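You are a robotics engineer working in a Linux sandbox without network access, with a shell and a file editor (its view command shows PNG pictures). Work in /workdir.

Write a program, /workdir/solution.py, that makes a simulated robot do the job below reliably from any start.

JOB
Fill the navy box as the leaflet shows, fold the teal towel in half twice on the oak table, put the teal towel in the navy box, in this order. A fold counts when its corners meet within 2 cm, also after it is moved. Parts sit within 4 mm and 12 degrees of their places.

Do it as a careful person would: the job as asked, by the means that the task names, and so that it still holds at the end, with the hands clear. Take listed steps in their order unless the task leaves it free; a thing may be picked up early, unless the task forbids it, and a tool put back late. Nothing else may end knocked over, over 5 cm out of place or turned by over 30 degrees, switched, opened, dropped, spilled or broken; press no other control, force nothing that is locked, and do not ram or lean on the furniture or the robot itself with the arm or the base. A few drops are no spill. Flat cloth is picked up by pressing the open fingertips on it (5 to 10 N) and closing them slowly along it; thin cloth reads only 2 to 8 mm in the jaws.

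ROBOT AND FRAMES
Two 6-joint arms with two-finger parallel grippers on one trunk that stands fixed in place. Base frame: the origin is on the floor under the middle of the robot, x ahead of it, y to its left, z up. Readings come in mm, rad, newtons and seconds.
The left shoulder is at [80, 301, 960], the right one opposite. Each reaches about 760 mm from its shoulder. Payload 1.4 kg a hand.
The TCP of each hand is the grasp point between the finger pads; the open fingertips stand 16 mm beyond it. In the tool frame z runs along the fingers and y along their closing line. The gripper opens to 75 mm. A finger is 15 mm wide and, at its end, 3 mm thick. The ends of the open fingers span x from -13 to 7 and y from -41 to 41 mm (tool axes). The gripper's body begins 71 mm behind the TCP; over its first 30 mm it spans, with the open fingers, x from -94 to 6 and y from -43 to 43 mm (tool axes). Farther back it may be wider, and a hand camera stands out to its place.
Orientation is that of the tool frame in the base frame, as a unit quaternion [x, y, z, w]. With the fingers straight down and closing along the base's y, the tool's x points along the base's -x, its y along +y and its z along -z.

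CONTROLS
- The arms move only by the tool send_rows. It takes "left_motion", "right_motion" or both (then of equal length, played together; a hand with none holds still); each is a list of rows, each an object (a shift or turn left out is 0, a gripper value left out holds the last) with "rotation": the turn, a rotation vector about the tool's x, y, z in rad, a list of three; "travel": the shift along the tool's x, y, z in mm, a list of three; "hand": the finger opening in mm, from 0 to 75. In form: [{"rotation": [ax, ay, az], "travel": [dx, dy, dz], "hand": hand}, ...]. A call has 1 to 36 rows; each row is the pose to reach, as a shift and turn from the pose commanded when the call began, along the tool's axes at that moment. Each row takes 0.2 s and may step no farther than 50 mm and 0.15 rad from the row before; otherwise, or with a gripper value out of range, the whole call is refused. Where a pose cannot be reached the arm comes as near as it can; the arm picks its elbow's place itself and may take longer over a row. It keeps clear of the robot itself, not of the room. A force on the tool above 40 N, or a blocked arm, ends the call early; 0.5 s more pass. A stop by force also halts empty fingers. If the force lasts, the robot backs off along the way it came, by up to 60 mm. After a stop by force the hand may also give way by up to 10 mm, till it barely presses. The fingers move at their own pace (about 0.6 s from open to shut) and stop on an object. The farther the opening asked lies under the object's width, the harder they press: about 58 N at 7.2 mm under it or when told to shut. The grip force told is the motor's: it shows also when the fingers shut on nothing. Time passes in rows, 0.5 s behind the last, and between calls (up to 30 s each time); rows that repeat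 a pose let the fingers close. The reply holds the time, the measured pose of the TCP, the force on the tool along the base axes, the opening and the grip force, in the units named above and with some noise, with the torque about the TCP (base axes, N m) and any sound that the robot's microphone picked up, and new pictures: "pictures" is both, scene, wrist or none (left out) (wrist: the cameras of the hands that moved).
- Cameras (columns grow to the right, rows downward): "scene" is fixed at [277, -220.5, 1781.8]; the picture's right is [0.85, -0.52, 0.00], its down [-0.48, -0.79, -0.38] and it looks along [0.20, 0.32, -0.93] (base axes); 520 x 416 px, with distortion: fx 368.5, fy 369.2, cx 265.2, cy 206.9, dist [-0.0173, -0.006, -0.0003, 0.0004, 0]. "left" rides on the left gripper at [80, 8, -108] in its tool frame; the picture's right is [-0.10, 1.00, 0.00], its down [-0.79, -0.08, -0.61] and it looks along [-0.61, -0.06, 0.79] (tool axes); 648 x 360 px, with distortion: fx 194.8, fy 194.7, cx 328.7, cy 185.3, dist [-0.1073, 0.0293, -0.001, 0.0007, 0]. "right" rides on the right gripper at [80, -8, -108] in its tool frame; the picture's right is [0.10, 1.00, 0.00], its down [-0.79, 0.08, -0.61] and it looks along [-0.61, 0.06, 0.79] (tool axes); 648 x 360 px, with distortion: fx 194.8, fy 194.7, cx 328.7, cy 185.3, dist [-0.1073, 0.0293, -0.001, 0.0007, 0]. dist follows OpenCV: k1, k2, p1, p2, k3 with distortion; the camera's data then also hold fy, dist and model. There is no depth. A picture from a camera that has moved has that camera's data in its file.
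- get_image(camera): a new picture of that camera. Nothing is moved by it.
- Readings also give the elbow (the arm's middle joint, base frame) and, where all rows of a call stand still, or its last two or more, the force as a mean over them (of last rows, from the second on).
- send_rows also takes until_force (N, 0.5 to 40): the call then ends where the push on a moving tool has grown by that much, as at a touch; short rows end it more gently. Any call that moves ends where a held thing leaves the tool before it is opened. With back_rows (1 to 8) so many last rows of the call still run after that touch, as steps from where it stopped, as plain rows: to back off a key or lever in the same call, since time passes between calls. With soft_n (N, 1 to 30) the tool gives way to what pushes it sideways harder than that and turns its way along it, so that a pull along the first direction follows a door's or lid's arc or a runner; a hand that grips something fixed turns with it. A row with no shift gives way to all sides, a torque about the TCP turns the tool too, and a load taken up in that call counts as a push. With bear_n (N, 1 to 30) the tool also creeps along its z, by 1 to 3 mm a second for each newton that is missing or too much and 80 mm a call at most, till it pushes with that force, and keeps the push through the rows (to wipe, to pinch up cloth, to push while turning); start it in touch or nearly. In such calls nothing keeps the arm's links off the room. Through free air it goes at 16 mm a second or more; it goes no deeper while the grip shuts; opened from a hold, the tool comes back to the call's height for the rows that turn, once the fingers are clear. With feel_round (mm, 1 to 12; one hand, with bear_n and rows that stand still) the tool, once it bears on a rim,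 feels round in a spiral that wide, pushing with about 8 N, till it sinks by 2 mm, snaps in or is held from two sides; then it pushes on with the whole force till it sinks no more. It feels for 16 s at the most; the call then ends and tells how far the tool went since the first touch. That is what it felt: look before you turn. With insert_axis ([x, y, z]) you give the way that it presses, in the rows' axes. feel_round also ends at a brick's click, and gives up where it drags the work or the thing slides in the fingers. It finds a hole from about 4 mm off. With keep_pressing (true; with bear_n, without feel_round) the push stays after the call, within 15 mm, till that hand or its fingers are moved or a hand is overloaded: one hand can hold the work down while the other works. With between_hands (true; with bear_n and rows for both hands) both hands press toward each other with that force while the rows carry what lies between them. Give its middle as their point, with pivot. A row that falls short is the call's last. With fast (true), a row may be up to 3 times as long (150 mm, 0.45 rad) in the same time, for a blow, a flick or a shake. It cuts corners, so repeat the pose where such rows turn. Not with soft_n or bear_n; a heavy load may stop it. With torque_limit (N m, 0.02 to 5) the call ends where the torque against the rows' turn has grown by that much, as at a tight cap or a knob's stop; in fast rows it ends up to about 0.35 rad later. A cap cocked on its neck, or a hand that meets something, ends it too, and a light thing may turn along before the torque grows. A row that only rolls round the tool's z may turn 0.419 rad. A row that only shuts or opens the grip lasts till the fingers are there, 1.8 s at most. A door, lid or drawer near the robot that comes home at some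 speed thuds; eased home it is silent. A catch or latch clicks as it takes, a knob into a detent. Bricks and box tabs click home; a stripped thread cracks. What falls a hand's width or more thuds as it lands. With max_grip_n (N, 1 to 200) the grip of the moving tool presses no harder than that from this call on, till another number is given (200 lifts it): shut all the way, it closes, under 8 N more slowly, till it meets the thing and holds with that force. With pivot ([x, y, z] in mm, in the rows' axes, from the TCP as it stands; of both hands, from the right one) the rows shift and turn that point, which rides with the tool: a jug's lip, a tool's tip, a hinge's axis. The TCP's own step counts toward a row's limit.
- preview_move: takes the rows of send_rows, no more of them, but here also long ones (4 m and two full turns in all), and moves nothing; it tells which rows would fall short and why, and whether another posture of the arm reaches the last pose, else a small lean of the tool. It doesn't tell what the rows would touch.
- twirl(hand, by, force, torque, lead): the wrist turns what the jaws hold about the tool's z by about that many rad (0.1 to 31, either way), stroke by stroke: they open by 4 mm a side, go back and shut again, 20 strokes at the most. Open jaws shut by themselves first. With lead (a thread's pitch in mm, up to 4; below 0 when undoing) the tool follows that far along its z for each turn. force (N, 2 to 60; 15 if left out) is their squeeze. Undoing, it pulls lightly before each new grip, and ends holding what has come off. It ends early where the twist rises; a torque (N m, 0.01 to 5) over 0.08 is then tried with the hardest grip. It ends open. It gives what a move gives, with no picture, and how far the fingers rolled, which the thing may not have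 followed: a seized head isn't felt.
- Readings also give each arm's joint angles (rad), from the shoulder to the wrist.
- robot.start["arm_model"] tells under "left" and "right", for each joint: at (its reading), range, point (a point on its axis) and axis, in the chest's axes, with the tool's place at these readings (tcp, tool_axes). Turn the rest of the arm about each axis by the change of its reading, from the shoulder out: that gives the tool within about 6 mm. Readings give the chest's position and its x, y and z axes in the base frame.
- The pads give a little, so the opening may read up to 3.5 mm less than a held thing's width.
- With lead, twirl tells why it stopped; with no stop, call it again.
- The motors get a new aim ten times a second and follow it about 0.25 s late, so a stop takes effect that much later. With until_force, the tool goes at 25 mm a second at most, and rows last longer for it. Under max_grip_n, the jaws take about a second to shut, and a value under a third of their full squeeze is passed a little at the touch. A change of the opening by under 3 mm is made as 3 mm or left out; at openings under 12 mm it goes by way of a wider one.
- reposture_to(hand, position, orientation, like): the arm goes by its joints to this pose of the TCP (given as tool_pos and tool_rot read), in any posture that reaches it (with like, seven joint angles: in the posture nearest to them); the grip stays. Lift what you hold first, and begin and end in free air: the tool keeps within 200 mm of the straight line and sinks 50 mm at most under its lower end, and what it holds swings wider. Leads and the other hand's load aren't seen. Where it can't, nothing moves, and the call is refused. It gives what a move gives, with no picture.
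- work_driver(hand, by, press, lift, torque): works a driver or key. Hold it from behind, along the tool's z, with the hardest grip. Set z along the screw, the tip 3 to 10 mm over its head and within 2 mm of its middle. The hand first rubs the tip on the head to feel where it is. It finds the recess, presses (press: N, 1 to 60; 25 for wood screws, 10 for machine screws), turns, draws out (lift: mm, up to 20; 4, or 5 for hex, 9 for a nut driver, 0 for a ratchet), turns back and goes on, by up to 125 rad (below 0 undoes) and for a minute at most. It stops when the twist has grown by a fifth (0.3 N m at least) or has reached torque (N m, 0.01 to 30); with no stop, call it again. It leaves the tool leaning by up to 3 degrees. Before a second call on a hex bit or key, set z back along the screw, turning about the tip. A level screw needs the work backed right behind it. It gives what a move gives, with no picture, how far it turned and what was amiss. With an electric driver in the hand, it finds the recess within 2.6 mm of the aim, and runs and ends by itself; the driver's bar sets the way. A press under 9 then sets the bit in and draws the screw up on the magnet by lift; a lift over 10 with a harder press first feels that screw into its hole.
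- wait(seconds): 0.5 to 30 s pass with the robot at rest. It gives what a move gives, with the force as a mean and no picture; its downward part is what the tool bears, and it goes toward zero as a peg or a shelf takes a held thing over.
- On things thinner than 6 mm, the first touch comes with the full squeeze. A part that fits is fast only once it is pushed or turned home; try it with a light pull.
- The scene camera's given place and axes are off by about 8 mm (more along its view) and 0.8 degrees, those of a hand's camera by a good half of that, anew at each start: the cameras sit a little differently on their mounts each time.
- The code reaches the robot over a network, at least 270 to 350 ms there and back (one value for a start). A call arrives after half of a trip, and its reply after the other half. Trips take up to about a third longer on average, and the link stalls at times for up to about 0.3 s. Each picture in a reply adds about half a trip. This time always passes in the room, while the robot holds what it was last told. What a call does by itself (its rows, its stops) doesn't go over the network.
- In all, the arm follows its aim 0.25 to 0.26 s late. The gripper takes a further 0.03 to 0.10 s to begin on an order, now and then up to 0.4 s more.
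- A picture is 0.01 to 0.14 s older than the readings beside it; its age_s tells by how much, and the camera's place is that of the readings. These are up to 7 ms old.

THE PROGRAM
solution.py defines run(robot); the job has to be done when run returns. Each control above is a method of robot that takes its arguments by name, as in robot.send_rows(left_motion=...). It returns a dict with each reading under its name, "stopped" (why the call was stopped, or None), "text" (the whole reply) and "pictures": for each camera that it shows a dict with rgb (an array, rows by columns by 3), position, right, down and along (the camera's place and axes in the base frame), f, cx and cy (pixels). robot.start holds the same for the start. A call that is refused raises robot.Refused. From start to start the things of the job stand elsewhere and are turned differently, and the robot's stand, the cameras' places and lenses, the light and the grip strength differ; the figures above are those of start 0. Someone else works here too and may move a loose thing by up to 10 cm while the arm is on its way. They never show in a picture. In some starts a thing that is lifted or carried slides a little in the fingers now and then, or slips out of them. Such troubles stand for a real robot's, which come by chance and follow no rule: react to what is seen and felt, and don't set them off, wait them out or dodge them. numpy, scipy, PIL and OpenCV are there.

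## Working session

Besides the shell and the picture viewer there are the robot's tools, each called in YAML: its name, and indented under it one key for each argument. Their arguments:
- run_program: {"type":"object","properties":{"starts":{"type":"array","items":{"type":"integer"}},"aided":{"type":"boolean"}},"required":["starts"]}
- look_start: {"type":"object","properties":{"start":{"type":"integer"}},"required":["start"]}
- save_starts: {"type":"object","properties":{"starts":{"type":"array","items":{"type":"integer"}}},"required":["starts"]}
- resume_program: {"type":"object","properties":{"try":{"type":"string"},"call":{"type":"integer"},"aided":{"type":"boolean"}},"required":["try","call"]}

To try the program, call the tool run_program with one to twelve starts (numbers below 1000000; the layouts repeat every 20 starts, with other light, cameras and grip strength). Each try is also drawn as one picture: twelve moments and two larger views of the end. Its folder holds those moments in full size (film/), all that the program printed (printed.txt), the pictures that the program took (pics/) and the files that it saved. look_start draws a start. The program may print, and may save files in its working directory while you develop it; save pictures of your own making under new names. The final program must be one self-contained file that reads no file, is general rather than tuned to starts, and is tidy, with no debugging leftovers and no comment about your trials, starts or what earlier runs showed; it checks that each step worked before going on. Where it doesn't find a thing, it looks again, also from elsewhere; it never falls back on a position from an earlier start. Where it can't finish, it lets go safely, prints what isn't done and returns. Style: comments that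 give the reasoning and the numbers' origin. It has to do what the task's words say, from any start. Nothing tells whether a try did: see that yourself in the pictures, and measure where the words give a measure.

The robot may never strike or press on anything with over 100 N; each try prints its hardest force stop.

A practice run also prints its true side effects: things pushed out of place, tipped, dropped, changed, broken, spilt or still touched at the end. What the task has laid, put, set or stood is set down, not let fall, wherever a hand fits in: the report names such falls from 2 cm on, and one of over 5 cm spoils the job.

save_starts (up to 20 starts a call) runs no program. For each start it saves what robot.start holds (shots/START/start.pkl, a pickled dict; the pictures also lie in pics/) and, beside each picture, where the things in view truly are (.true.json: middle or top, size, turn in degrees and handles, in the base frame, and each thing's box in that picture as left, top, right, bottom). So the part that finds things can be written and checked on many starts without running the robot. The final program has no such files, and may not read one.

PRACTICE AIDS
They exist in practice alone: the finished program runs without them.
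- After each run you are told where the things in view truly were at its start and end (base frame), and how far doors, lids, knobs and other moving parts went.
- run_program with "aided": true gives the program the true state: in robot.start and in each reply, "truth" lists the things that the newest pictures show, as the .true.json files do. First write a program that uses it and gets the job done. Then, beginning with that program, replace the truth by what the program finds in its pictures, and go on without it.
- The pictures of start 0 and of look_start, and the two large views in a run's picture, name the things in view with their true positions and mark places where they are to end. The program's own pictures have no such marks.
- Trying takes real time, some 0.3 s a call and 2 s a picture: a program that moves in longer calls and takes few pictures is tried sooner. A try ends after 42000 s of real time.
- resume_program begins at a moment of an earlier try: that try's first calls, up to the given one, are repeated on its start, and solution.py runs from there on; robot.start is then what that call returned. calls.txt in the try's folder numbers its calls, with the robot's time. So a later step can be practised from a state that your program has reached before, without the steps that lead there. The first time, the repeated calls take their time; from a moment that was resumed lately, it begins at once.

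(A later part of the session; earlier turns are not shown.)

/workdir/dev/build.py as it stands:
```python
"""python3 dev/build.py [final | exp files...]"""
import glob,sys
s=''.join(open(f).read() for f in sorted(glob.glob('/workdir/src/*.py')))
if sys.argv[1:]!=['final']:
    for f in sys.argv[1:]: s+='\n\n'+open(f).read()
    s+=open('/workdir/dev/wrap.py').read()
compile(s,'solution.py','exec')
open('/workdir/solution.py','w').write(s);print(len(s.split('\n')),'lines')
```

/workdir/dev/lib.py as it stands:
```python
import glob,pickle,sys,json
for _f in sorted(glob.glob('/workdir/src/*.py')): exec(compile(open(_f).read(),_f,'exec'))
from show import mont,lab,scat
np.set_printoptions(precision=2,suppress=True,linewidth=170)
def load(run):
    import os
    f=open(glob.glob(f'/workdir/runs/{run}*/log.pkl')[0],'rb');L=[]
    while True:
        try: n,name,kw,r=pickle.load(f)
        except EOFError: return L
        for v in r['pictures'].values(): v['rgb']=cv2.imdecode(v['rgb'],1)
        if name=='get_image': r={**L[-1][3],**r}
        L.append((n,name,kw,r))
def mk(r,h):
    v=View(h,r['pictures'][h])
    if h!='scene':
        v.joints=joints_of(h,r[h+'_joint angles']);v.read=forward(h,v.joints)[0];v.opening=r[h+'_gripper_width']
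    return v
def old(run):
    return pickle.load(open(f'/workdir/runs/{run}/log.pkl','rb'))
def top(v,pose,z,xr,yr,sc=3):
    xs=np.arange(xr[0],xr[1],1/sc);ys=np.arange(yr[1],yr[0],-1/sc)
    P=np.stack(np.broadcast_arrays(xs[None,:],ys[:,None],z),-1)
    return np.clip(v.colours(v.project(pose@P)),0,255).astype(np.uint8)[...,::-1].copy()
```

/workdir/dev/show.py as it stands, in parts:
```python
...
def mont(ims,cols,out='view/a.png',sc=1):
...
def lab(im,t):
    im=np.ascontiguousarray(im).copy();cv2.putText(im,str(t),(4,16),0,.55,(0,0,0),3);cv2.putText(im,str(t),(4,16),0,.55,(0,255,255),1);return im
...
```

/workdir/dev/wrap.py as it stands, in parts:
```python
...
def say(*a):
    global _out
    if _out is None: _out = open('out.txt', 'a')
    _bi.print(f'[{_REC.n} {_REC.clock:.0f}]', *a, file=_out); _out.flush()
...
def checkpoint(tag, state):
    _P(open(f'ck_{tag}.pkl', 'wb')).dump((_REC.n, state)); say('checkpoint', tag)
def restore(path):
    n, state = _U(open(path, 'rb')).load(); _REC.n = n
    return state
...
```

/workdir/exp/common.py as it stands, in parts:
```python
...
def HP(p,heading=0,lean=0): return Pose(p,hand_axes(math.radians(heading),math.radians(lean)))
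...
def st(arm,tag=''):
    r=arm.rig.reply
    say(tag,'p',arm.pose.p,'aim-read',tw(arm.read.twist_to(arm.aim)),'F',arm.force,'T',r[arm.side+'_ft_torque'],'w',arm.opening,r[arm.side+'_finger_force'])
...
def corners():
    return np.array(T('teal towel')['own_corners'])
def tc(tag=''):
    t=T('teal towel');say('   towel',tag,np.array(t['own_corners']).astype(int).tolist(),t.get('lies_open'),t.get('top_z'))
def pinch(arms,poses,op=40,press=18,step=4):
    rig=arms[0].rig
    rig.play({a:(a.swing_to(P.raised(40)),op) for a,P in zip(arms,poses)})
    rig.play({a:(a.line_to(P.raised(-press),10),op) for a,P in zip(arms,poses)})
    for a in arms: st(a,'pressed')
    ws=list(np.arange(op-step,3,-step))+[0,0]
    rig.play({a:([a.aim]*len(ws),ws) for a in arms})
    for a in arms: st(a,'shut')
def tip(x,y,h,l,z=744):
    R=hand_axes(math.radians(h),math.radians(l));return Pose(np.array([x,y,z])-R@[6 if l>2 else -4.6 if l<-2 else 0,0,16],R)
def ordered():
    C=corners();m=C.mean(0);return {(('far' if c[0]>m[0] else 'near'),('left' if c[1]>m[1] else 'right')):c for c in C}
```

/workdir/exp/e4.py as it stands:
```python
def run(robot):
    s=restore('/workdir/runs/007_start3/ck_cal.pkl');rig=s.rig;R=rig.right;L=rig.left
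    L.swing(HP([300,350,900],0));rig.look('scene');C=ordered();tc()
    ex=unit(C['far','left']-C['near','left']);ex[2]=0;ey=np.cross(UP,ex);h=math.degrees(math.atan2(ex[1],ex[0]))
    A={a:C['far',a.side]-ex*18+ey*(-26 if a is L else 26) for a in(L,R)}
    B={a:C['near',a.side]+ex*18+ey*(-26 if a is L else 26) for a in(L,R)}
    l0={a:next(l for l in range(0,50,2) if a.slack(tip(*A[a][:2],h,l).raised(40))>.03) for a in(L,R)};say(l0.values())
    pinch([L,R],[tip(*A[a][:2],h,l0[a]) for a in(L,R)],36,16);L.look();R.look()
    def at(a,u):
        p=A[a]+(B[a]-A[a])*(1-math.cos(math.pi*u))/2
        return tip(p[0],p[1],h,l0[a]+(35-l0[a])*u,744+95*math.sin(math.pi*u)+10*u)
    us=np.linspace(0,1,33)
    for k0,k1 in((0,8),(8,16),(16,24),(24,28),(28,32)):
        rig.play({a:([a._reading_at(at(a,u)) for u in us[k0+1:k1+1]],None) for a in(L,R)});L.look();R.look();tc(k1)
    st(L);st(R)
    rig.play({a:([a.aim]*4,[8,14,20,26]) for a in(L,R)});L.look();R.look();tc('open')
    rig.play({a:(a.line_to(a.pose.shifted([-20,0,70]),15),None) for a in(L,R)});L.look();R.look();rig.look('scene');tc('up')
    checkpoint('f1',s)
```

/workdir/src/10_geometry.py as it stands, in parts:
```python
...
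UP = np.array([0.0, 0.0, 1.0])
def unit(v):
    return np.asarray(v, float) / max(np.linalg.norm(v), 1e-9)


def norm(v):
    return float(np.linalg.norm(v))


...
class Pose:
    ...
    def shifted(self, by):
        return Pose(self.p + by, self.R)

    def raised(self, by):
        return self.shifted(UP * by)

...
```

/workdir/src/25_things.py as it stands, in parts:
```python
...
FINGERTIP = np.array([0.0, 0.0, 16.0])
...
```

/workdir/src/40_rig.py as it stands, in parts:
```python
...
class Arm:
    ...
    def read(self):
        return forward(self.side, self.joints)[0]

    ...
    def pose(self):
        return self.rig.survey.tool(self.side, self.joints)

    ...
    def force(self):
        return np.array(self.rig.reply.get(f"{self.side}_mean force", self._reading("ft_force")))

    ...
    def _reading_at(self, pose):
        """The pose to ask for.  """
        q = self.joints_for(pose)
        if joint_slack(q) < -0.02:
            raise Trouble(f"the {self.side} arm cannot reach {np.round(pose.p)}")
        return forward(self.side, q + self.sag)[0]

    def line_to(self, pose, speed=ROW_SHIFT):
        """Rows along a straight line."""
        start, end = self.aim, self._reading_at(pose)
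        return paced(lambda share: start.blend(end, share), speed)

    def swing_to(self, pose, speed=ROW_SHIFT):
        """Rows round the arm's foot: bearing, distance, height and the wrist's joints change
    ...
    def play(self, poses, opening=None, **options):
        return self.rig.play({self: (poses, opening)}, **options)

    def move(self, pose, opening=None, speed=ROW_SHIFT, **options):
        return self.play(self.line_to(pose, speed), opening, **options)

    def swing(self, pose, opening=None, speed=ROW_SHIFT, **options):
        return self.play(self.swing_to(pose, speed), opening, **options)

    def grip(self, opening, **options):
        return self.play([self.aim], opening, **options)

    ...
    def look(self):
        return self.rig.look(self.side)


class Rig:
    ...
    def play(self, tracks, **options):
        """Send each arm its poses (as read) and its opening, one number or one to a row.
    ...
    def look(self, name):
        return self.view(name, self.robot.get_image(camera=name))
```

View /workdir/view/a.png

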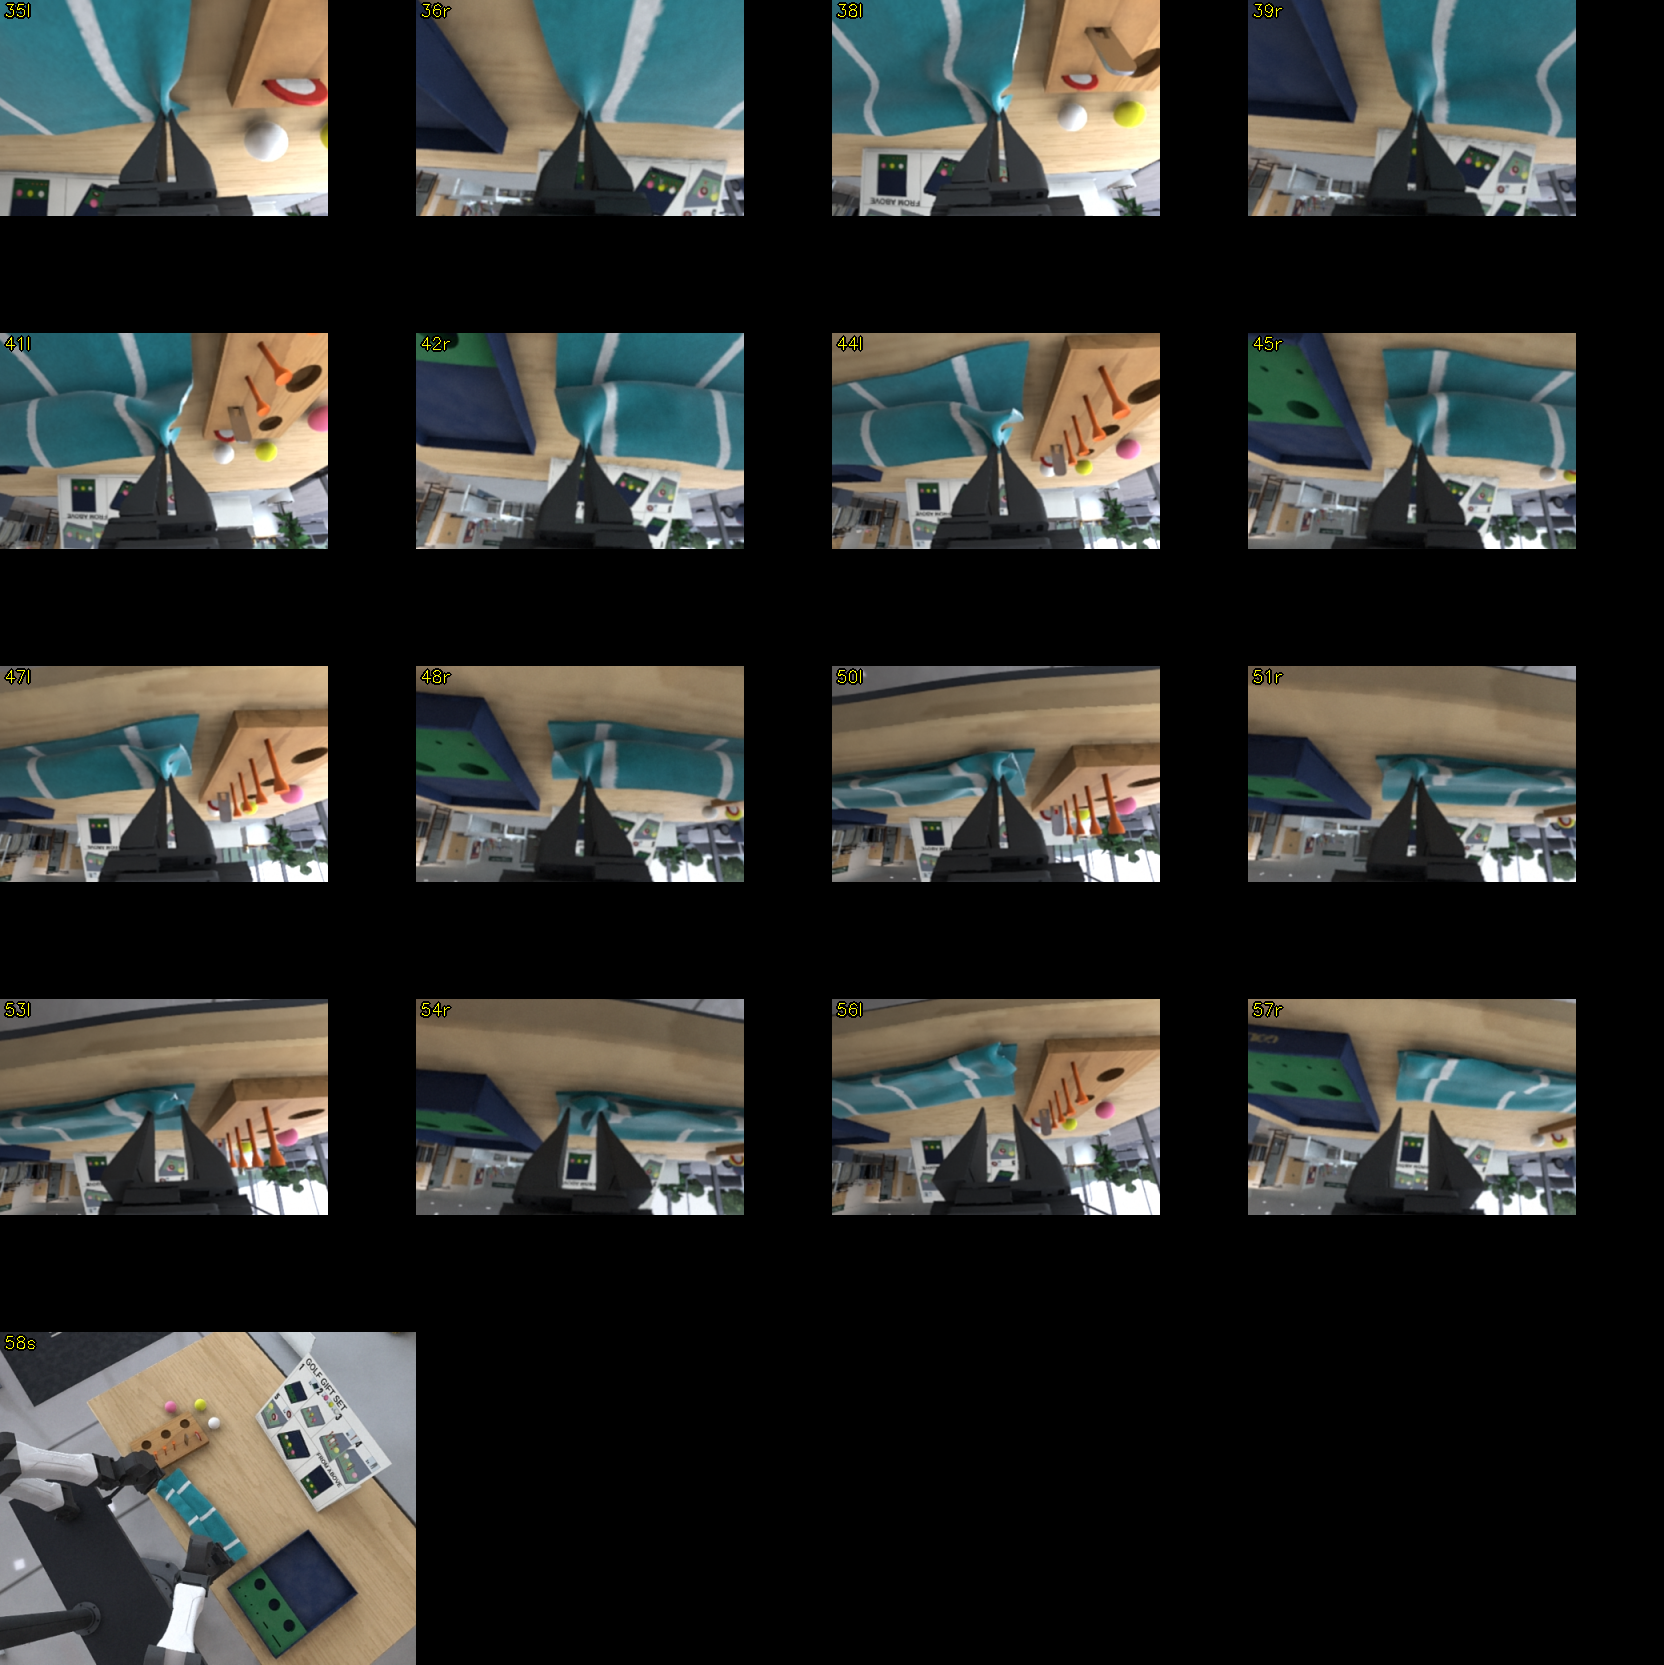

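```bash
cd /workdir
cat > exp/e5.py <<'E'
def run(robot):
    s=restore('/workdir/runs/007_start3/ck_cal.pkl');rig=s.rig;R=rig.right;L=rig.left
    L.swing(HP([300,350,900],0));rig.look('scene');C=ordered();tc()
    ex=unit(C['far','left']-C['near','left']);ex[2]=0;ey=np.cross(UP,ex);h=math.degrees(math.atan2(ex[1],ex[0]))
    A={a:C['near',a.side]+ex*14+ey*(-24 if a is L else 24) for a in(L,R)}
    l=15
    pinch([L,R],[tip(*A[a][:2],h,l) for a in(L,R)],32,16)
    def at(a,x,z,inn=11):
        p=A[a]+ex*x+ey*(-inn if a is L else inn)
        return tip(p[0],p[1],h,l+max(0,z-150)*.1,744+z)
    def go(pts,sp=20,tag=''):
        tr_={}
        for a in(L,R):
            rows=[];prev=go.at
            for q in pts:
                n=max(1,math.ceil(norm(np.subtract(q,prev))/sp))
                rows+=[a._reading_at(at(a,*(np.array(prev)+np.subtract(q,prev)*k/n))) for k in range(1,n+1)];prev=q
            tr_[a]=(rows,None)
        go.at=pts[-1];rig.play(tr_);L.look();rig.look('scene');tc(tag or pts[-1])
    go.at=(0,-16)
    go([(0,30),(40,120),(90,200)]);go([(70,262),(20,285),(-30,285)]);st(L);st(R)
    go([(-30,270),(10,250)],10);go([(60,215)],10);go([(130,150),(140,130)],12)
    go([(120,120),(70,95)],12);go([(20,50)],12)
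    C=corners();say(C)
    go([(0,12)],10)
    rig.play({a:([a.aim]*2,[14,26]) for a in(L,R)});L.look();tc('open')
    rig.play({a:(a.line_to(a.pose.shifted([-20,0,70]),15),None) for a in(L,R)});L.look();rig.look('scene');tc('up')
    checkpoint('f1',s)
E
python3 dev/build.py exp/common.py exp/e5.py
cat > dev/pics.py <<'E'
"""python3 dev/pics.py run cols scale cams n n-m ... [crop=x0,y0,x1,y1] [scrop=...]"""
from lib import *
L=load(sys.argv[1]);cams=sys.argv[4];crop={};ns=[]
for x in sys.argv[5:]:
    if '=' in x: crop[x.split('=')[0]]=[int(v) for v in x.split('=')[1].split(',')]
    else: ns+=list(range(int(x.split('-')[0]),int(x.split('-')[-1])+1))
ims=[];sc=float(sys.argv[3])
for n,name,kw,r in L:
    if n in ns:
        for h,p in r['pictures'].items():
            if h[0] not in cams: continue
            im=p['rgb'][...,::-1];c=crop.get('scrop' if h=='scene' else 'crop')
            if c: im=im[c[1]:c[3],c[0]:c[2]]
            ims.append(lab(cv2.resize(im,None,fx=sc,fy=sc,interpolation=cv2.INTER_CUBIC if sc>1 else cv2.INTER_AREA),f'{n}{h[0]}'))
mont(ims,int(sys.argv[2]))
E
```

```text
924 lines
```

resume_program:
  try: "007_start3"
  call: 29
  aided: true

```text
start 3: the program ran to its end; ended at 97 s after 34 calls; force stops 0; side effects: none; picture: runs/010_start3/film.png
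truly, at the start (base frame, mm): white gift ball middle [634.0, 341.0, 761.0], turned -126.0 degrees; yellow gift ball middle [635.0, 433.0, 761.0], turned 81.0 degrees; pink gift ball middle [538.0, 486.0, 761.0], turned 173.0 degrees; orange golf tee middle [349.0, 337.0, 781.0], turned -92.0 degrees; orange golf tee middle [384.0, 337.0, 781.0], turned -92.0 degrees; orange golf tee middle [420.0, 335.0, 781.0], turned -92.0 degrees; orange golf tee middle [456.0, 334.0, 781.0], turned -92.0 degrees; silver pitch repairer middle [504.0, 331.0, 782.0], turned -92.0 degrees; red ball marker middle [554.0, 329.0, 766.0], turned -92.0 degrees; teal towel middle [476.0, 81.0, 743.0], its own corners [[322.0, 271.0, 743.0], [342.0, -109.0, 743.0], [620.0, -105.0, 743.0], [601.0, 275.0, 745.0]], 100% lying open; oak table top [640.0, 50.0, 740.0], turned -90.0 degrees; navy box top [561.0, -285.0, 746.0], turned -90.0 degrees; wooden stock block middle [457.0, 370.0, 751.0], turned -92.0 degrees; navy box middle [500.0, -285.0, 757.0], turned -90.0 degrees
truly, at the end (base frame, mm): white gift ball middle [634.0, 341.0, 761.0], turned -126.0 degrees; yellow gift ball middle [635.0, 433.0, 761.0], turned 81.0 degrees; pink gift ball middle [538.0, 486.0, 761.0], turned 173.0 degrees; orange golf tee middle [349.0, 337.0, 781.0], turned -92.0 degrees; orange golf tee middle [384.0, 337.0, 781.0], turned -92.0 degrees; orange golf tee middle [420.0, 335.0, 781.0], turned -92.0 degrees; orange golf tee middle [456.0, 334.0, 781.0], turned -92.0 degrees; silver pitch repairer middle [504.0, 331.0, 782.0], turned -92.0 degrees; red ball marker middle [554.0, 329.0, 766.0], turned -92.0 degrees; teal towel middle [476.0, 81.0, 743.0], its own corners [[324.0, 271.0, 743.0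], [344.0, -104.0, 743.0], [620.0, -105.0, 743.0], [601.0, 275.0, 745.0]], 100% lying open; oak table top [640.0, 50.0, 740.0], turned -90.0 degrees; navy box top [561.0, -285.0, 746.0], turned -90.0 degrees; wooden stock block middle [457.0, 370.0, 751.0], turned -92.0 degrees; navy box middle [500.0, -285.0, 757.0], turned -90.0 degrees
```

```bash
cd /workdir && cat runs/010*/out.txt | cut -c1-210; python3 dev/pics.py 010 5 0.8 ls 33-70 crop=170,0,490,240 scrop=100,120,420,360
```

```text
[31 56]    towel  [[322, 271, 743], [342, -109, 743], [620, -105, 743], [601, 275, 745]] 1.0 746.0
[33 62] pressed p [339.84 246.94 760.36] aim-read [  0.19   0.45   0.05  -1.95   0.36 -15.49] F [-4.   0.8 18.5] T [-0.14, 0.11, -0.06] w 32.0 0.0
[33 62] pressed p [357.81 -82.66 762.29] aim-read [ -0.42   0.13  -0.01  -0.43  -2.09 -17.72] F [-3.4 -1.7 12.9] T [-0.04, 0.11, -0.01] w 32.0 0.0
[34 64]   ! stopped in row 3 (left hand): the held thing left the tool; the commanded pose is now the measured one []
[34 64] shut p [342.24 243.25 762.5 ] aim-read [0. 0. 0. 0. 0. 0.] F [-4.28  0.81 17.28] T [0.03, 0.0, 0.01] w 18.7 1.2
[34 64] shut p [361.51 -77.79 765.19] aim-read [0. 0. 0. 0. 0. 0.] F [-2.31 -1.21 11.69] T [-0.03, 0.02, 0.0] w 18.7 0.4
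[37 67]    towel (90, 200) [[324, 271, 743], [344, -104, 743], [620, -105, 743], [601, 275, 745]] 1.0 746.0
[40 71]    towel (-30, 285) [[324, 271, 743], [344, -104, 743], [620, -105, 743], [601, 275, 745]] 1.0 746.0
[40 71]  p [ 305.59  234.63 1045.52] aim-read [-0.26 -0.06  0.22 -1.46  1.13  0.41] F [0.9 0.3 0. ] T [-0.02, 0.01, -0.02] w 18.7 0.1
[40 71]  p [ 324.77  -74.7  1041.17] aim-read [ 0.14 -0.4   0.18 -1.78  0.42  4.81] F [ 1.   1.1 -0.2] T [0.03, -0.01, 0.02] w 18.7 0.0
[43 74]    towel (10, 250) [[324, 271, 743], [344, -104, 743], [620, -105, 743], [601, 275, 745]] 1.0 746.0
[46 78]    towel (60, 215) [[324, 271, 743], [344, -104, 743], [620, -105, 743], [601, 275, 745]] 1.0 746.0
[49 81]    towel (140, 130) [[324, 271, 743], [344, -104, 743], [620, -105, 743], [601, 275, 745]] 1.0 746.0
[52 84]    towel (70, 95) [[324, 271, 743], [344, -104, 743], [620, -105, 743], [601, 275, 745]] 1.0 746.0
[55 88]    towel (20, 50) [[324, 271, 743], [344, -104, 743], [620, -105, 743], [601, 275, 745]] 1.0 746.0
[55 88] [[ 324.  271.  743.]
 [ 344. -104.  743.]
 [ 620. -105.  743.]
 [ 601.  275.  745.]]
[58 90]    towel (0, 12) [[324, 271, 743], [344, -104, 743], [620, -105, 743], [601, 275, 745]] 1.0 746.0
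[60 93]    towel open [[324, 271, 743], [344, -104, 743], [620, -105, 743], [601, 275, 745]] 1.0 746.0
[63 96]    towel up [[324, 271, 743], [344, -104, 743], [620, -105, 743], [601, 275, 745]] 1.0 746.0
[63 96] checkpoint f1
[63 96] real 44
```

View /workdir/view/a.png

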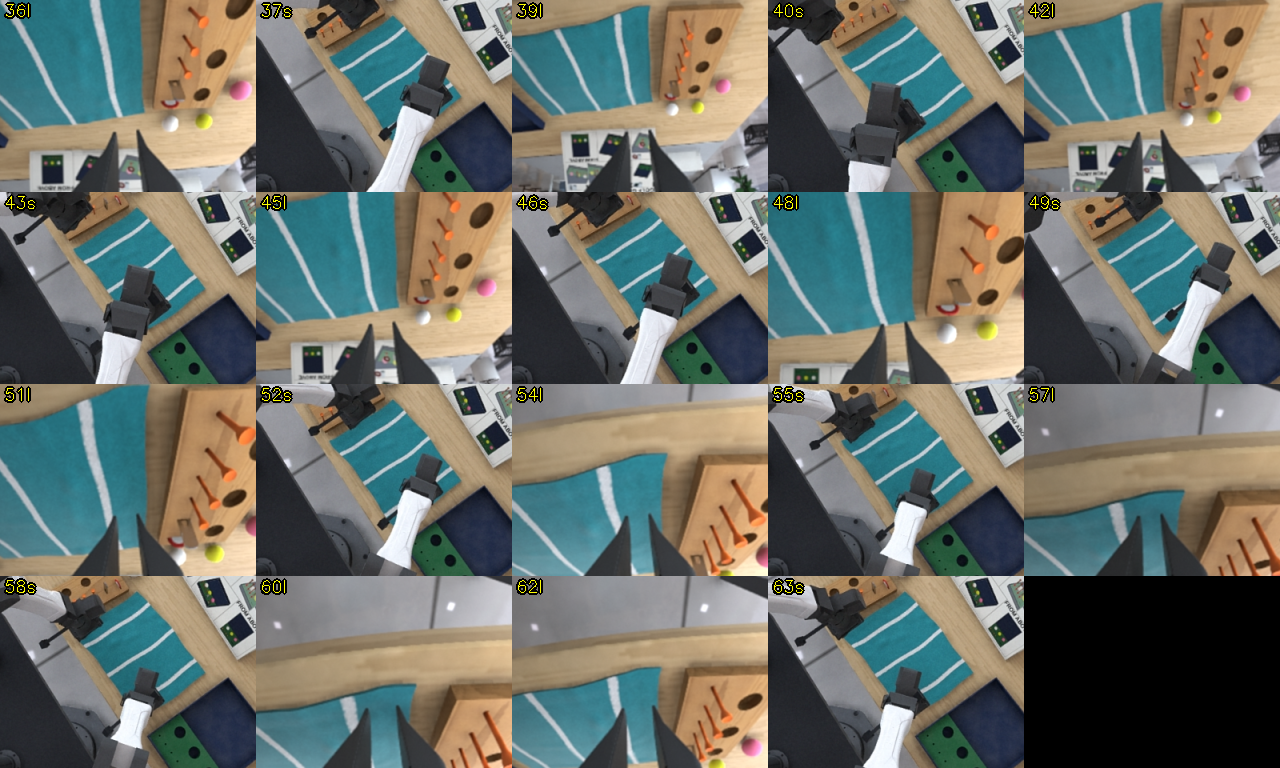

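```bash
cd /workdir && python3 - <<'E'
s=open('exp/common.py').read()
a=s.index('def pinch');b=s.index('def tip')
s=s[:a]+'''def pinch(arms,poses,op=40,press=6,step=4):
    rig=arms[0].rig
    rig.play({a:(a.swing_to(P.raised(40)),op) for a,P in zip(arms,poses)})
    rig.play({a:(a.line_to(P.raised(-3),10),op) for a,P in zip(arms,poses)})
    for a in arms: st(a,'touch')
    rig.play({a:([a.aim]*5,None) for a in arms},bear_n=press)
    for a in arms: st(a,'pressed')
    for k in range(3):
        w=max(a.opening for a in arms)
        ws=list(np.arange(w-step,3,-step))+[0,0]
        ok=rig.play({a:([a.aim]*len(ws),ws) for a in arms},bear_n=press)
        for a in arms: st(a,'shut')
        if ok: break
'''+s[b:]
open('exp/common.py','w').write(s)
s=open('exp/e5.py').read()
s=s.replace(",32,16)",",32,6)").replace("go.at=(0,-16)","go.at=(0,0)").replace("go([(0,30),(40,120),(90,200)])","go([(0,30)]);st(L);st(R);go([(40,120),(90,200)])")
open('exp/e5.py','w').write(s)
E
python3 dev/build.py exp/common.py exp/e5.py
```

```text
929 lines
```

resume_program:
  try: "007_start3"
  call: 29
  aided: true

```text
start 3: the program ran to its end; ended at 103 s after 39 calls; force stops 0; side effects: none; picture: runs/011_start3/film.png
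truly, at the start (base frame, mm): white gift ball middle [634.0, 341.0, 761.0], turned -126.0 degrees; yellow gift ball middle [635.0, 433.0, 761.0], turned 81.0 degrees; pink gift ball middle [538.0, 486.0, 761.0], turned 173.0 degrees; orange golf tee middle [349.0, 337.0, 781.0], turned -92.0 degrees; orange golf tee middle [384.0, 337.0, 781.0], turned -92.0 degrees; orange golf tee middle [420.0, 335.0, 781.0], turned -92.0 degrees; orange golf tee middle [456.0, 334.0, 781.0], turned -92.0 degrees; silver pitch repairer middle [504.0, 331.0, 782.0], turned -92.0 degrees; red ball marker middle [554.0, 329.0, 766.0], turned -92.0 degrees; teal towel middle [476.0, 81.0, 743.0], its own corners [[322.0, 271.0, 743.0], [342.0, -109.0, 743.0], [620.0, -105.0, 743.0], [601.0, 275.0, 745.0]], 100% lying open; oak table top [640.0, 50.0, 740.0], turned -90.0 degrees; navy box top [561.0, -285.0, 746.0], turned -90.0 degrees; wooden stock block middle [457.0, 370.0, 751.0], turned -92.0 degrees; navy box middle [500.0, -285.0, 757.0], turned -90.0 degrees
truly, at the end (base frame, mm): white gift ball middle [634.0, 341.0, 761.0], turned -126.0 degrees; yellow gift ball middle [635.0, 433.0, 761.0], turned 81.0 degrees; pink gift ball middle [538.0, 486.0, 761.0], turned 173.0 degrees; orange golf tee middle [349.0, 337.0, 781.0], turned -92.0 degrees; orange golf tee middle [384.0, 337.0, 781.0], turned -92.0 degrees; orange golf tee middle [420.0, 335.0, 781.0], turned -92.0 degrees; orange golf tee middle [456.0, 334.0, 781.0], turned -92.0 degrees; silver pitch repairer middle [504.0, 331.0, 782.0], turned -92.0 degrees; red ball marker middle [554.0, 329.0, 766.0], turned -92.0 degrees; teal towel middle [379.0, -16.0, 752.0], its own corners [[263.0, 84.0, 677.0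], [343.0, -84.0, 759.0], [291.0, -140.0, 757.0], [493.0, 112.0, 745.0]], 41% lying open; oak table top [640.0, 50.0, 740.0], turned -90.0 degrees; navy box top [561.0, -285.0, 746.0], turned -90.0 degrees; wooden stock block middle [457.0, 370.0, 751.0], turned -92.0 degrees; navy box middle [500.0, -285.0, 757.0], turned -90.0 degrees
```

```bash
cd /workdir && cat runs/011*/out.txt | cut -c1-180; python3 dev/pics.py 011 5 0.8 ls 38-70 crop=170,0,490,240 scrop=100,120,420,360
```

```text
[31 56]    towel  [[322, 271, 743], [342, -109, 743], [620, -105, 743], [601, 275, 745]] 1.0 746.0
[33 62] touch p [339.08 247.38 762.14] aim-read [ 0.16  0.27 -0.   -1.12 -0.13 -4.17] F [-2.3  0.3  3.3] T [-0.02, 0.07, 0.03] w 32.0 0.1
[33 62] touch p [358.27 -83.02 764.08] aim-read [-0.11  0.06 -0.07 -0.91 -1.74 -6.23] F [-0.8  0.5  4.6] T [-0.01, 0.01, 0.01] w 32.0 0.2
[34 64] pressed p [339.48 246.43 761.7 ] aim-read [0. 0. 0. 0. 0. 0.] F [-1.04  0.54  6.25] T [-0.03, 0.04, -0.03] w 32.0 0.1
[34 64] pressed p [357.72 -82.56 763.43] aim-read [0. 0. 0. 0. 0. 0.] F [-1.65 -0.76  5.91] T [-0.01, 0.04, -0.01] w 32.0 0.1
[35 66]   ! stopped in row 7 (left hand): the held thing left the tool; the commanded pose is now the measured one []
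[35 66] shut p [342.81 243.4  762.75] aim-read [0. 0. 0. 0. 0. 0.] F [-1.75  0.06  7.34] T [-0.01, -0.03, -0.03] w 4.7 0.1
[35 66] shut p [363.92 -78.23 765.5 ] aim-read [0. 0. 0. 0. 0. 0.] F [-1.49 -0.83  7.16] T [0.04, 0.04, 0.02] w 5.1 0.5
[36 69] shut p [343.75 243.8  761.51] aim-read [0. 0. 0. 0. 0. 0.] F [-2.17  0.75  6.71] T [-0.02, 0.03, 0.02] w 0.0 42.5
[36 69] shut p [367.4  -75.94 763.96] aim-read [0. 0. 0. 0. 0. 0.] F [-2.36 -1.51  6.27] T [0.0, 0.02, 0.08] w 2.0 54.9
[39 70]    towel (0, 30) [[323, 270, 743], [341, -93, 750], [608, -107, 743], [601, 274, 745]] 1.0 768.0
[39 70]  p [336.34 237.72 783.9 ] aim-read [ 0.03 -0.19  0.1   1.83 -1.54  7.17] F [ 0.9 -0.9 -0.9] T [0.0, -0.01, 0.0] w 0.0 42.3
[39 70]  p [355.13 -76.93 778.21] aim-read [ 0.24 -0.75  0.1   1.88  3.14 13.18] F [ 1.2  0.4 -0.9] T [0.06, 0.02, 0.07] w 2.0 54.8
[42 74]    towel (90, 200) [[290, 171, 743], [428, -86, 922], [596, -123, 743], [556, 252, 745]] 0.77 939.0
[45 77]    towel (-30, 285) [[219, 73, 728], [312, -90, 1007], [289, -158, 762], [493, 112, 745]] 0.42 1024.0
[45 77]  p [ 305.66  234.59 1040.74] aim-read [-0.19  0.16  0.22 -1.54  1.16  5.16] F [1.4 0.2 0.4] T [-0.05, 0.01, -0.02] w 0.0 42.5
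[45 77]  p [ 324.93  -73.55 1035.12] aim-read [ 0.11 -0.52  0.08 -2.02 -0.84 10.84] F [2.4 1.6 1.1] T [0.05, 0.01, 0.09] w 2.0 54.9
[48 81]    towel (10, 250) [[226, 75, 711], [348, -89, 974], [275, -142, 745], [493, 112, 745]] 0.42 991.0
[51 84]    towel (60, 215) [[232, 76, 702], [399, -90, 938], [314, -154, 748], [493, 112, 745]] 0.44 956.0
[54 88]    towel (140, 130) [[253, 76, 684], [478, -89, 854], [309, -154, 752], [493, 112, 745]] 0.45 872.0
[57 91]    towel (70, 95) [[260, 75, 680], [412, -93, 818], [309, -154, 752], [493, 112, 745]] 0.43 835.0
[60 94]    towel (20, 50) [[260, 75, 679], [363, -91, 772], [302, -152, 756], [493, 112, 745]] 0.43 804.0
[60 94] [[ 260.   75.  679.]
 [ 363.  -91.  772.]
 [ 302. -152.  756.]
 [ 493.  112.  745.]]
[63 97]    towel (0, 12) [[261, 75, 679], [360, -89, 754], [299, -152, 756], [493, 112, 745]] 0.43 801.0
[65 99]    towel open [[262, 77, 678], [361, -87, 754], [298, -143, 756], [493, 112, 745]] 0.42 799.0
[68 102]    towel up [[263, 84, 677], [343, -84, 759], [291, -140, 757], [493, 112, 745]] 0.41 800.0
[68 102] checkpoint f1
[68 102] real 140
```

View /workdir/view/a.png

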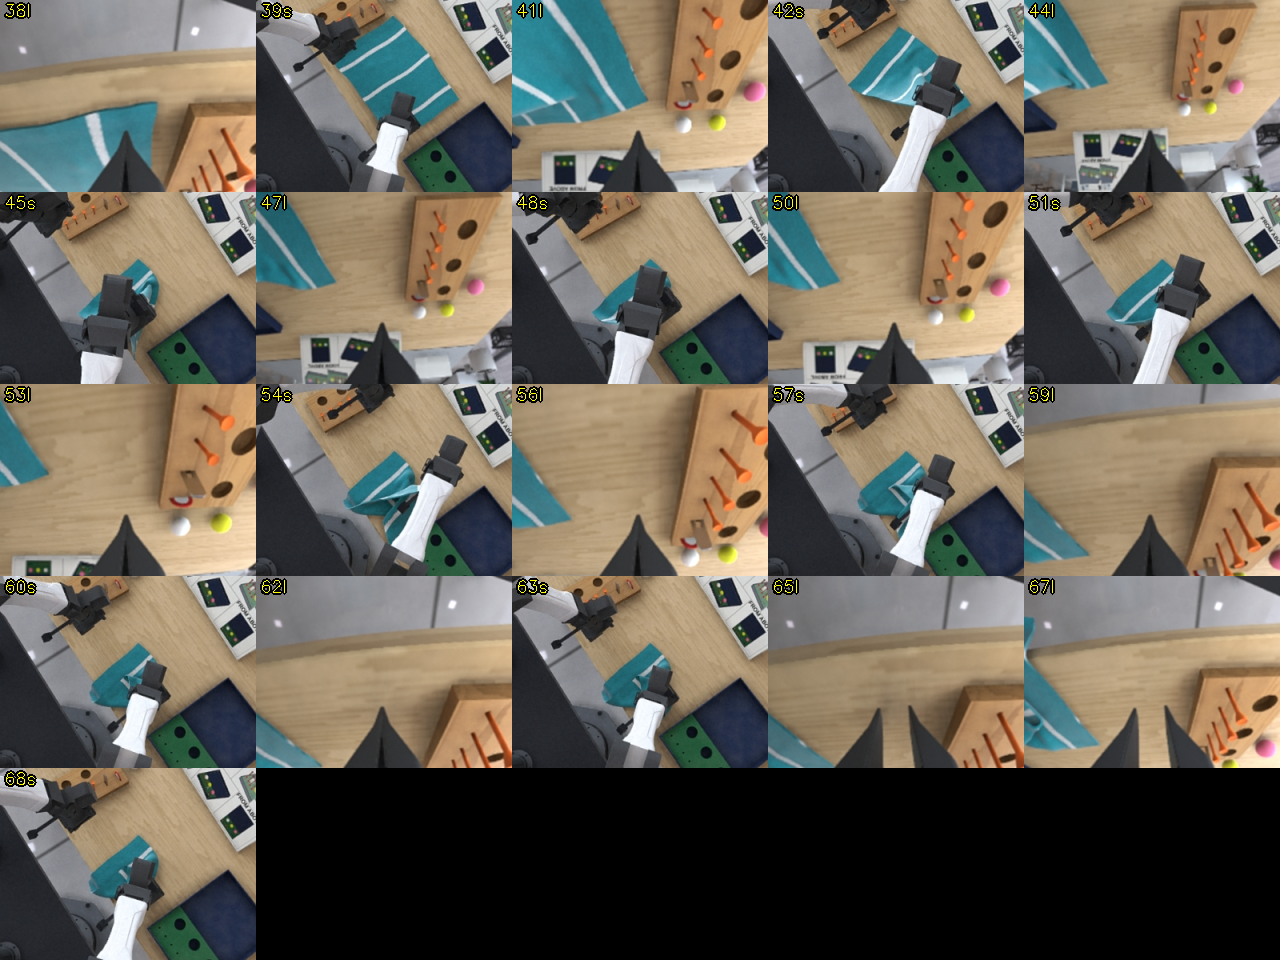

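```bash
cd /workdir && cat >> exp/common.py <<'E'
def pinch2(a,P,op,force,side,step=4,log=True):
    """side: +1 -> the finger at tool +y stays still"""
    a.swing(P.raised(25),op);a.move(P.raised(-3),speed=10)
    for k in range(2):
        f=a.force[2]
        if f>force-1.2: break
        a.play([a.aim.raised(-(force-f)/.7)])
    f0=a.force[2];z0=a.pose.p[2]-P.p[2];stops=0
    for k in range(3):
        w=a.opening;ws=list(np.arange(w-step,3,-step))+[0,0];A=a.aim
        if a.play([A.shifted(A.R[:,1]*side*(w-max(x,3))/2) for x in ws],ws): break
        stops+=1;a.play([a.aim.raised(-force/1.0)])
    return f'F {f0:.1f} z {z0:.1f} stops {stops} w {a.opening} F {a.force[2]:.1f}'
E
cat > exp/e6.py <<'E'
def run(robot):
    s=restore('/workdir/runs/007_start3/ck_cal.pkl');rig=s.rig;R=rig.right;L=rig.left
    L.swing(HP([320,250,860],0));R.swing(HP([320,-120,860],0));rig.look('scene')
    tests=[(op,f,l,e) for e in(6,-5) for l in(0,25) for op,f in((32,5),(32,9),(46,5),(46,9))]
    for n,(op,f,l,e) in enumerate(tests):
      for a in((L,R)[n%2],):
        sg=1 if a is L else -1
        C=ordered();ex=unit((C['far',a.side]-C['near',a.side])*[1,1,0]);ey=np.cross(UP,ex);h=math.degrees(math.atan2(ex[1],ex[0]))
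        c=C['near',a.side];p=c+ex*14-ey*sg*(op/2+e)
        P=tip(*p[:2],h,l)
        txt=pinch2(a,P,op,f,-sg);Q=a.pose
        a.move(Q.raised(25),speed=10);a.look();c2=ordered()['near',a.side];w=a.opening;rel=(c2-a.pose@FINGERTIP)
        a.move(Q.raised(3),speed=10);a.grip(op);a.move(Q.raised(60));a.look()
        say(a.side,'op',op,'f',f,'lean',l,'edge',e,'|',txt,'| up w',w,'corner-tip',np.round([rel@ex,rel@ey*sg,rel[2]]),'after',ordered()['near',a.side]-c)
E
python3 dev/build.py exp/common.py exp/e6.py
```

```text
928 lines
```

resume_program:
  try: "007_start3"
  call: 29
  aided: true

```text
start 3: the program ran to its end; ended at 307 s after 166 calls; force stops 0; side effects: none; picture: runs/012_start3/film.png
truly, at the start (base frame, mm): white gift ball middle [634.0, 341.0, 761.0], turned -126.0 degrees; yellow gift ball middle [635.0, 433.0, 761.0], turned 81.0 degrees; pink gift ball middle [538.0, 486.0, 761.0], turned 173.0 degrees; orange golf tee middle [349.0, 337.0, 781.0], turned -92.0 degrees; orange golf tee middle [384.0, 337.0, 781.0], turned -92.0 degrees; orange golf tee middle [420.0, 335.0, 781.0], turned -92.0 degrees; orange golf tee middle [456.0, 334.0, 781.0], turned -92.0 degrees; silver pitch repairer middle [504.0, 331.0, 782.0], turned -92.0 degrees; red ball marker middle [554.0, 329.0, 766.0], turned -92.0 degrees; teal towel middle [476.0, 81.0, 743.0], its own corners [[322.0, 271.0, 743.0], [342.0, -109.0, 743.0], [620.0, -105.0, 743.0], [601.0, 275.0, 745.0]], 100% lying open; oak table top [640.0, 50.0, 740.0], turned -90.0 degrees; navy box top [561.0, -285.0, 746.0], turned -90.0 degrees; wooden stock block middle [457.0, 370.0, 751.0], turned -92.0 degrees; navy box middle [500.0, -285.0, 757.0],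 turned -90.0 degrees
truly, at the end (base frame, mm): white gift ball middle [634.0, 341.0, 761.0], turned -126.0 degrees; yellow gift ball middle [635.0, 433.0, 761.0], turned 81.0 degrees; pink gift ball middle [538.0, 486.0, 761.0], turned 173.0 degrees; orange golf tee middle [349.0, 337.0, 781.0], turned -92.0 degrees; orange golf tee middle [384.0, 337.0, 781.0], turned -92.0 degrees; orange golf tee middle [420.0, 335.0, 781.0], turned -92.0 degrees; orange golf tee middle [456.0, 334.0, 781.0], turned -92.0 degrees; silver pitch repairer middle [504.0, 331.0, 782.0], turned -92.0 degrees; red ball marker middle [554.0, 329.0, 766.0], turned -92.0 degrees; teal towel middle [467.0, 83.0, 743.0], its own corners [[315.0, 258.0, 744.0], [335.0, -96.0, 745.0], [601.0, -104.0, 743.0], [588.0, 275.0, 745.0]], 100% lying open; oak table top [640.0, 50.0, 740.0], turned -90.0 degrees; navy box top [561.0, -285.0, 746.0], turned -90.0 degrees; wooden stock block middle [457.0, 370.0, 751.0], turned -92.0 degrees; navy box middle [500.0, -285.0, 757.0], turned -90.0 degrees
```

```bash
cd /workdir && grep -v '  !' runs/012*/out.txt | cut -c1-180; python3 dev/pics.py 012 8 1 lr 33-300 crop=250,100,410,230
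```

```text
[42 78] left op 32 f 5 lean 0 edge 6 | F 5.5 z 0.6 stops 0 w 6.2 F 5.8 | up w 6.2 corner-tip [-13.   2.  -4.] after [-2. -8.  0.]
[53 98] right op 32 f 9 lean 0 edge 6 | F 9.8 z 1.9 stops 0 w 4.7 F 9.6 | up w 4.7 corner-tip [ -5.  14. -16.] after [1. 1. 0.]
[64 113] left op 46 f 5 lean 0 edge 6 | F 6.0 z 0.6 stops 0 w 5.9 F 7.7 | up w 5.9 corner-tip [-16.   4.  -7.] after [-4. -6.  0.]
[75 129] right op 46 f 9 lean 0 edge 6 | F 9.3 z 1.5 stops 0 w 4.3 F 8.0 | up w 4.3 corner-tip [ -9.  14. -16.] after [0. 4. 0.]
[84 147] left op 32 f 5 lean 25 edge 6 | F 5.7 z 1.4 stops 0 w 5.1 F 4.2 | up w 4.7 corner-tip [-21.  16.   6.] after [1. 8. 0.]
[95 162] right op 32 f 9 lean 25 edge 6 | F 10.1 z 2.2 stops 0 w 4.3 F 8.7 | up w 3.9 corner-tip [-17.  15. -19.] after [ 7. -3. -1.]
[105 177] left op 46 f 5 lean 25 edge 6 | F 8.3 z 0.4 stops 0 w 3.9 F 3.4 | up w 3.9 corner-tip [-24.  12. -17.] after [ 4. -4.  0.]
[115 191] right op 46 f 9 lean 25 edge 6 | F 7.9 z 3.3 stops 0 w 5.1 F 6.8 | up w 5.1 corner-tip [-19.  17. -20.] after [3. 7. 0.]
[125 206] left op 32 f 5 lean 0 edge -5 | F 4.7 z 0.9 stops 0 w 2.0 F 6.0 | up w 2.0 corner-tip [ -9.  -3. -13.] after [0. 4. 0.]
[136 221] right op 32 f 9 lean 0 edge -5 | F 8.6 z 2.0 stops 0 w 3.5 F 8.7 | up w 3.5 corner-tip [-14.   1.  -5.] after [-4. -4.  3.]
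[145 234] left op 46 f 5 lean 0 edge -5 | F 3.9 z 1.0 stops 0 w 5.9 F 2.1 | up w 5.5 corner-tip [-14.   2.  -2.] after [ 0. -2.  0.]
[156 250] right op 46 f 9 lean 0 edge -5 | F 7.7 z 2.2 stops 0 w 5.9 F 7.2 | up w 5.5 corner-tip [-15.   2.  -1.] after [-3.  3. -2.]
[165 263] left op 32 f 5 lean 25 edge -5 | F 6.6 z 0.6 stops 0 w 3.9 F 4.3 | up w 3.9 corner-tip [-19.  -0.  -1.] after [2. 4. 1.]
[175 278] right op 32 f 9 lean 25 edge -5 | F 8.1 z 2.6 stops 0 w 3.5 F 6.4 | up w 3.5 corner-tip [-22.   2.  -3.] after [1. 0. 1.]
[185 292] left op 46 f 5 lean 25 edge -5 | F 7.2 z -0.2 stops 0 w 6.6 F 7.7 | up w 3.9 corner-tip [-24.   4.  -5.] after [-1. -9.  0.]
[195 306] right op 46 f 9 lean 25 edge -5 | F 8.5 z 2.2 stops 0 w 5.1 F 5.8 | up w 5.1 corner-tip [-17.   2.   1.] after [ 3. -2.  0.]
[195 306] real 600
```

View /workdir/view/a.png

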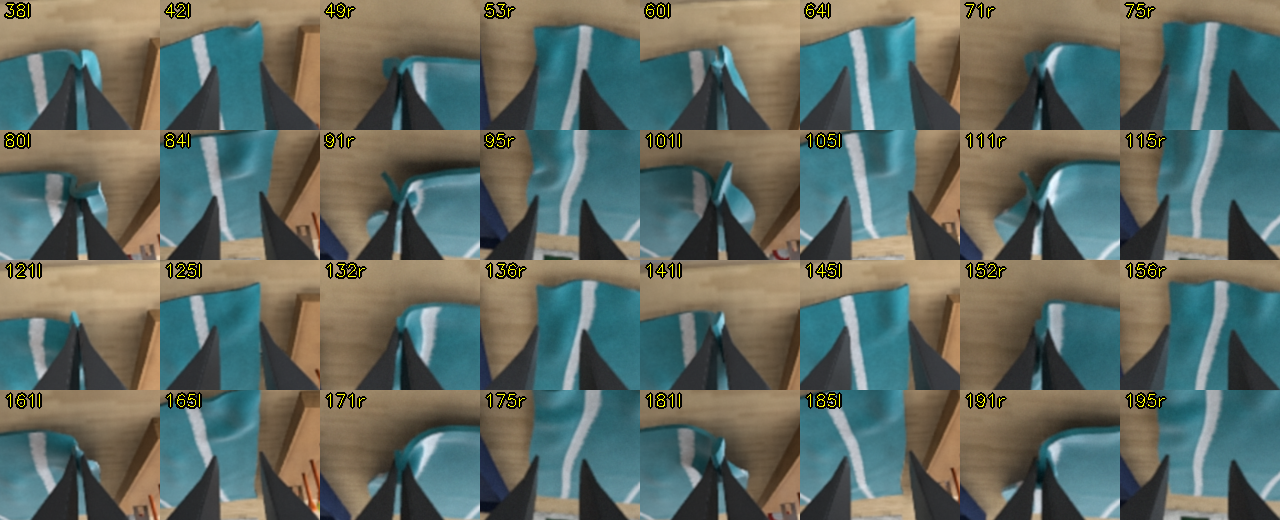

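```bash
cd /workdir
cat > exp/e5.py <<'E'
def run(robot):
    s=restore('/workdir/runs/007_start3/ck_cal.pkl');rig=s.rig;R=rig.right;L=rig.left
    L.swing(HP([300,350,900],0));rig.look('scene');C=ordered();tc()
    ex=unit((C['far','left']-C['near','left'])*[1,1,0]);ey=np.cross(UP,ex);h=math.degrees(math.atan2(ex[1],ex[0]))
    op=36;e=-2;l=15;sg={L:1,R:-1}
    for a in(L,R): say(pinch2(a,tip(*(C['near',a.side]+ex*12-ey*sg[a]*(op/2+e))[:2],h,l),op,7,-sg[a]))
    A={a:C['near',a.side]+ex*12-ey*sg[a]*(op+e-2) for a in(L,R)}
    def at(a,x,z,inn=0):
        p=A[a]+ex*x-ey*sg[a]*inn
        return tip(p[0],p[1],h,l+max(0,z-150)*.1,744+z)
    def go(pts,sp=20,tag=''):
        tr_={}
        for a in(L,R):
            rows=[];prev=go.at
            for q in pts:
                n=max(1,math.ceil(norm(np.subtract(q,prev))/sp))
                rows+=[a._reading_at(at(a,*(np.array(prev)+np.subtract(q,prev)*k/n))) for k in range(1,n+1)];prev=q
            tr_[a]=(rows,None)
        go.at=pts[-1];rig.play(tr_);L.look();rig.look('scene');tc(tag or pts[-1])
    go.at=(0,0)
    go([(0,30),(40,120),(90,200)]);st(L);st(R);go([(70,262),(20,285),(-30,285)]);st(L);st(R)
    checkpoint('hang',s)
    go([(-30,275),(10,255)],10);go([(60,220)],10);go([(130,155),(140,135)],12)
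    go([(120,125),(70,100)],12);go([(20,50)],12)
    go([(0,12)],10)
    rig.play({a:([a.aim.shifted(ey*sg[a]*w/2) for w in (12,24,36)],[14,26,38]) for a in(L,R)});L.look();tc('open')
    rig.play({a:(a.line_to(a.pose.shifted([-20,0,70]),15),None) for a in(L,R)});L.look();rig.look('scene');tc('up')
    checkpoint('f1',s)
E
python3 dev/build.py exp/common.py exp/e5.py
```

```text
942 lines
```

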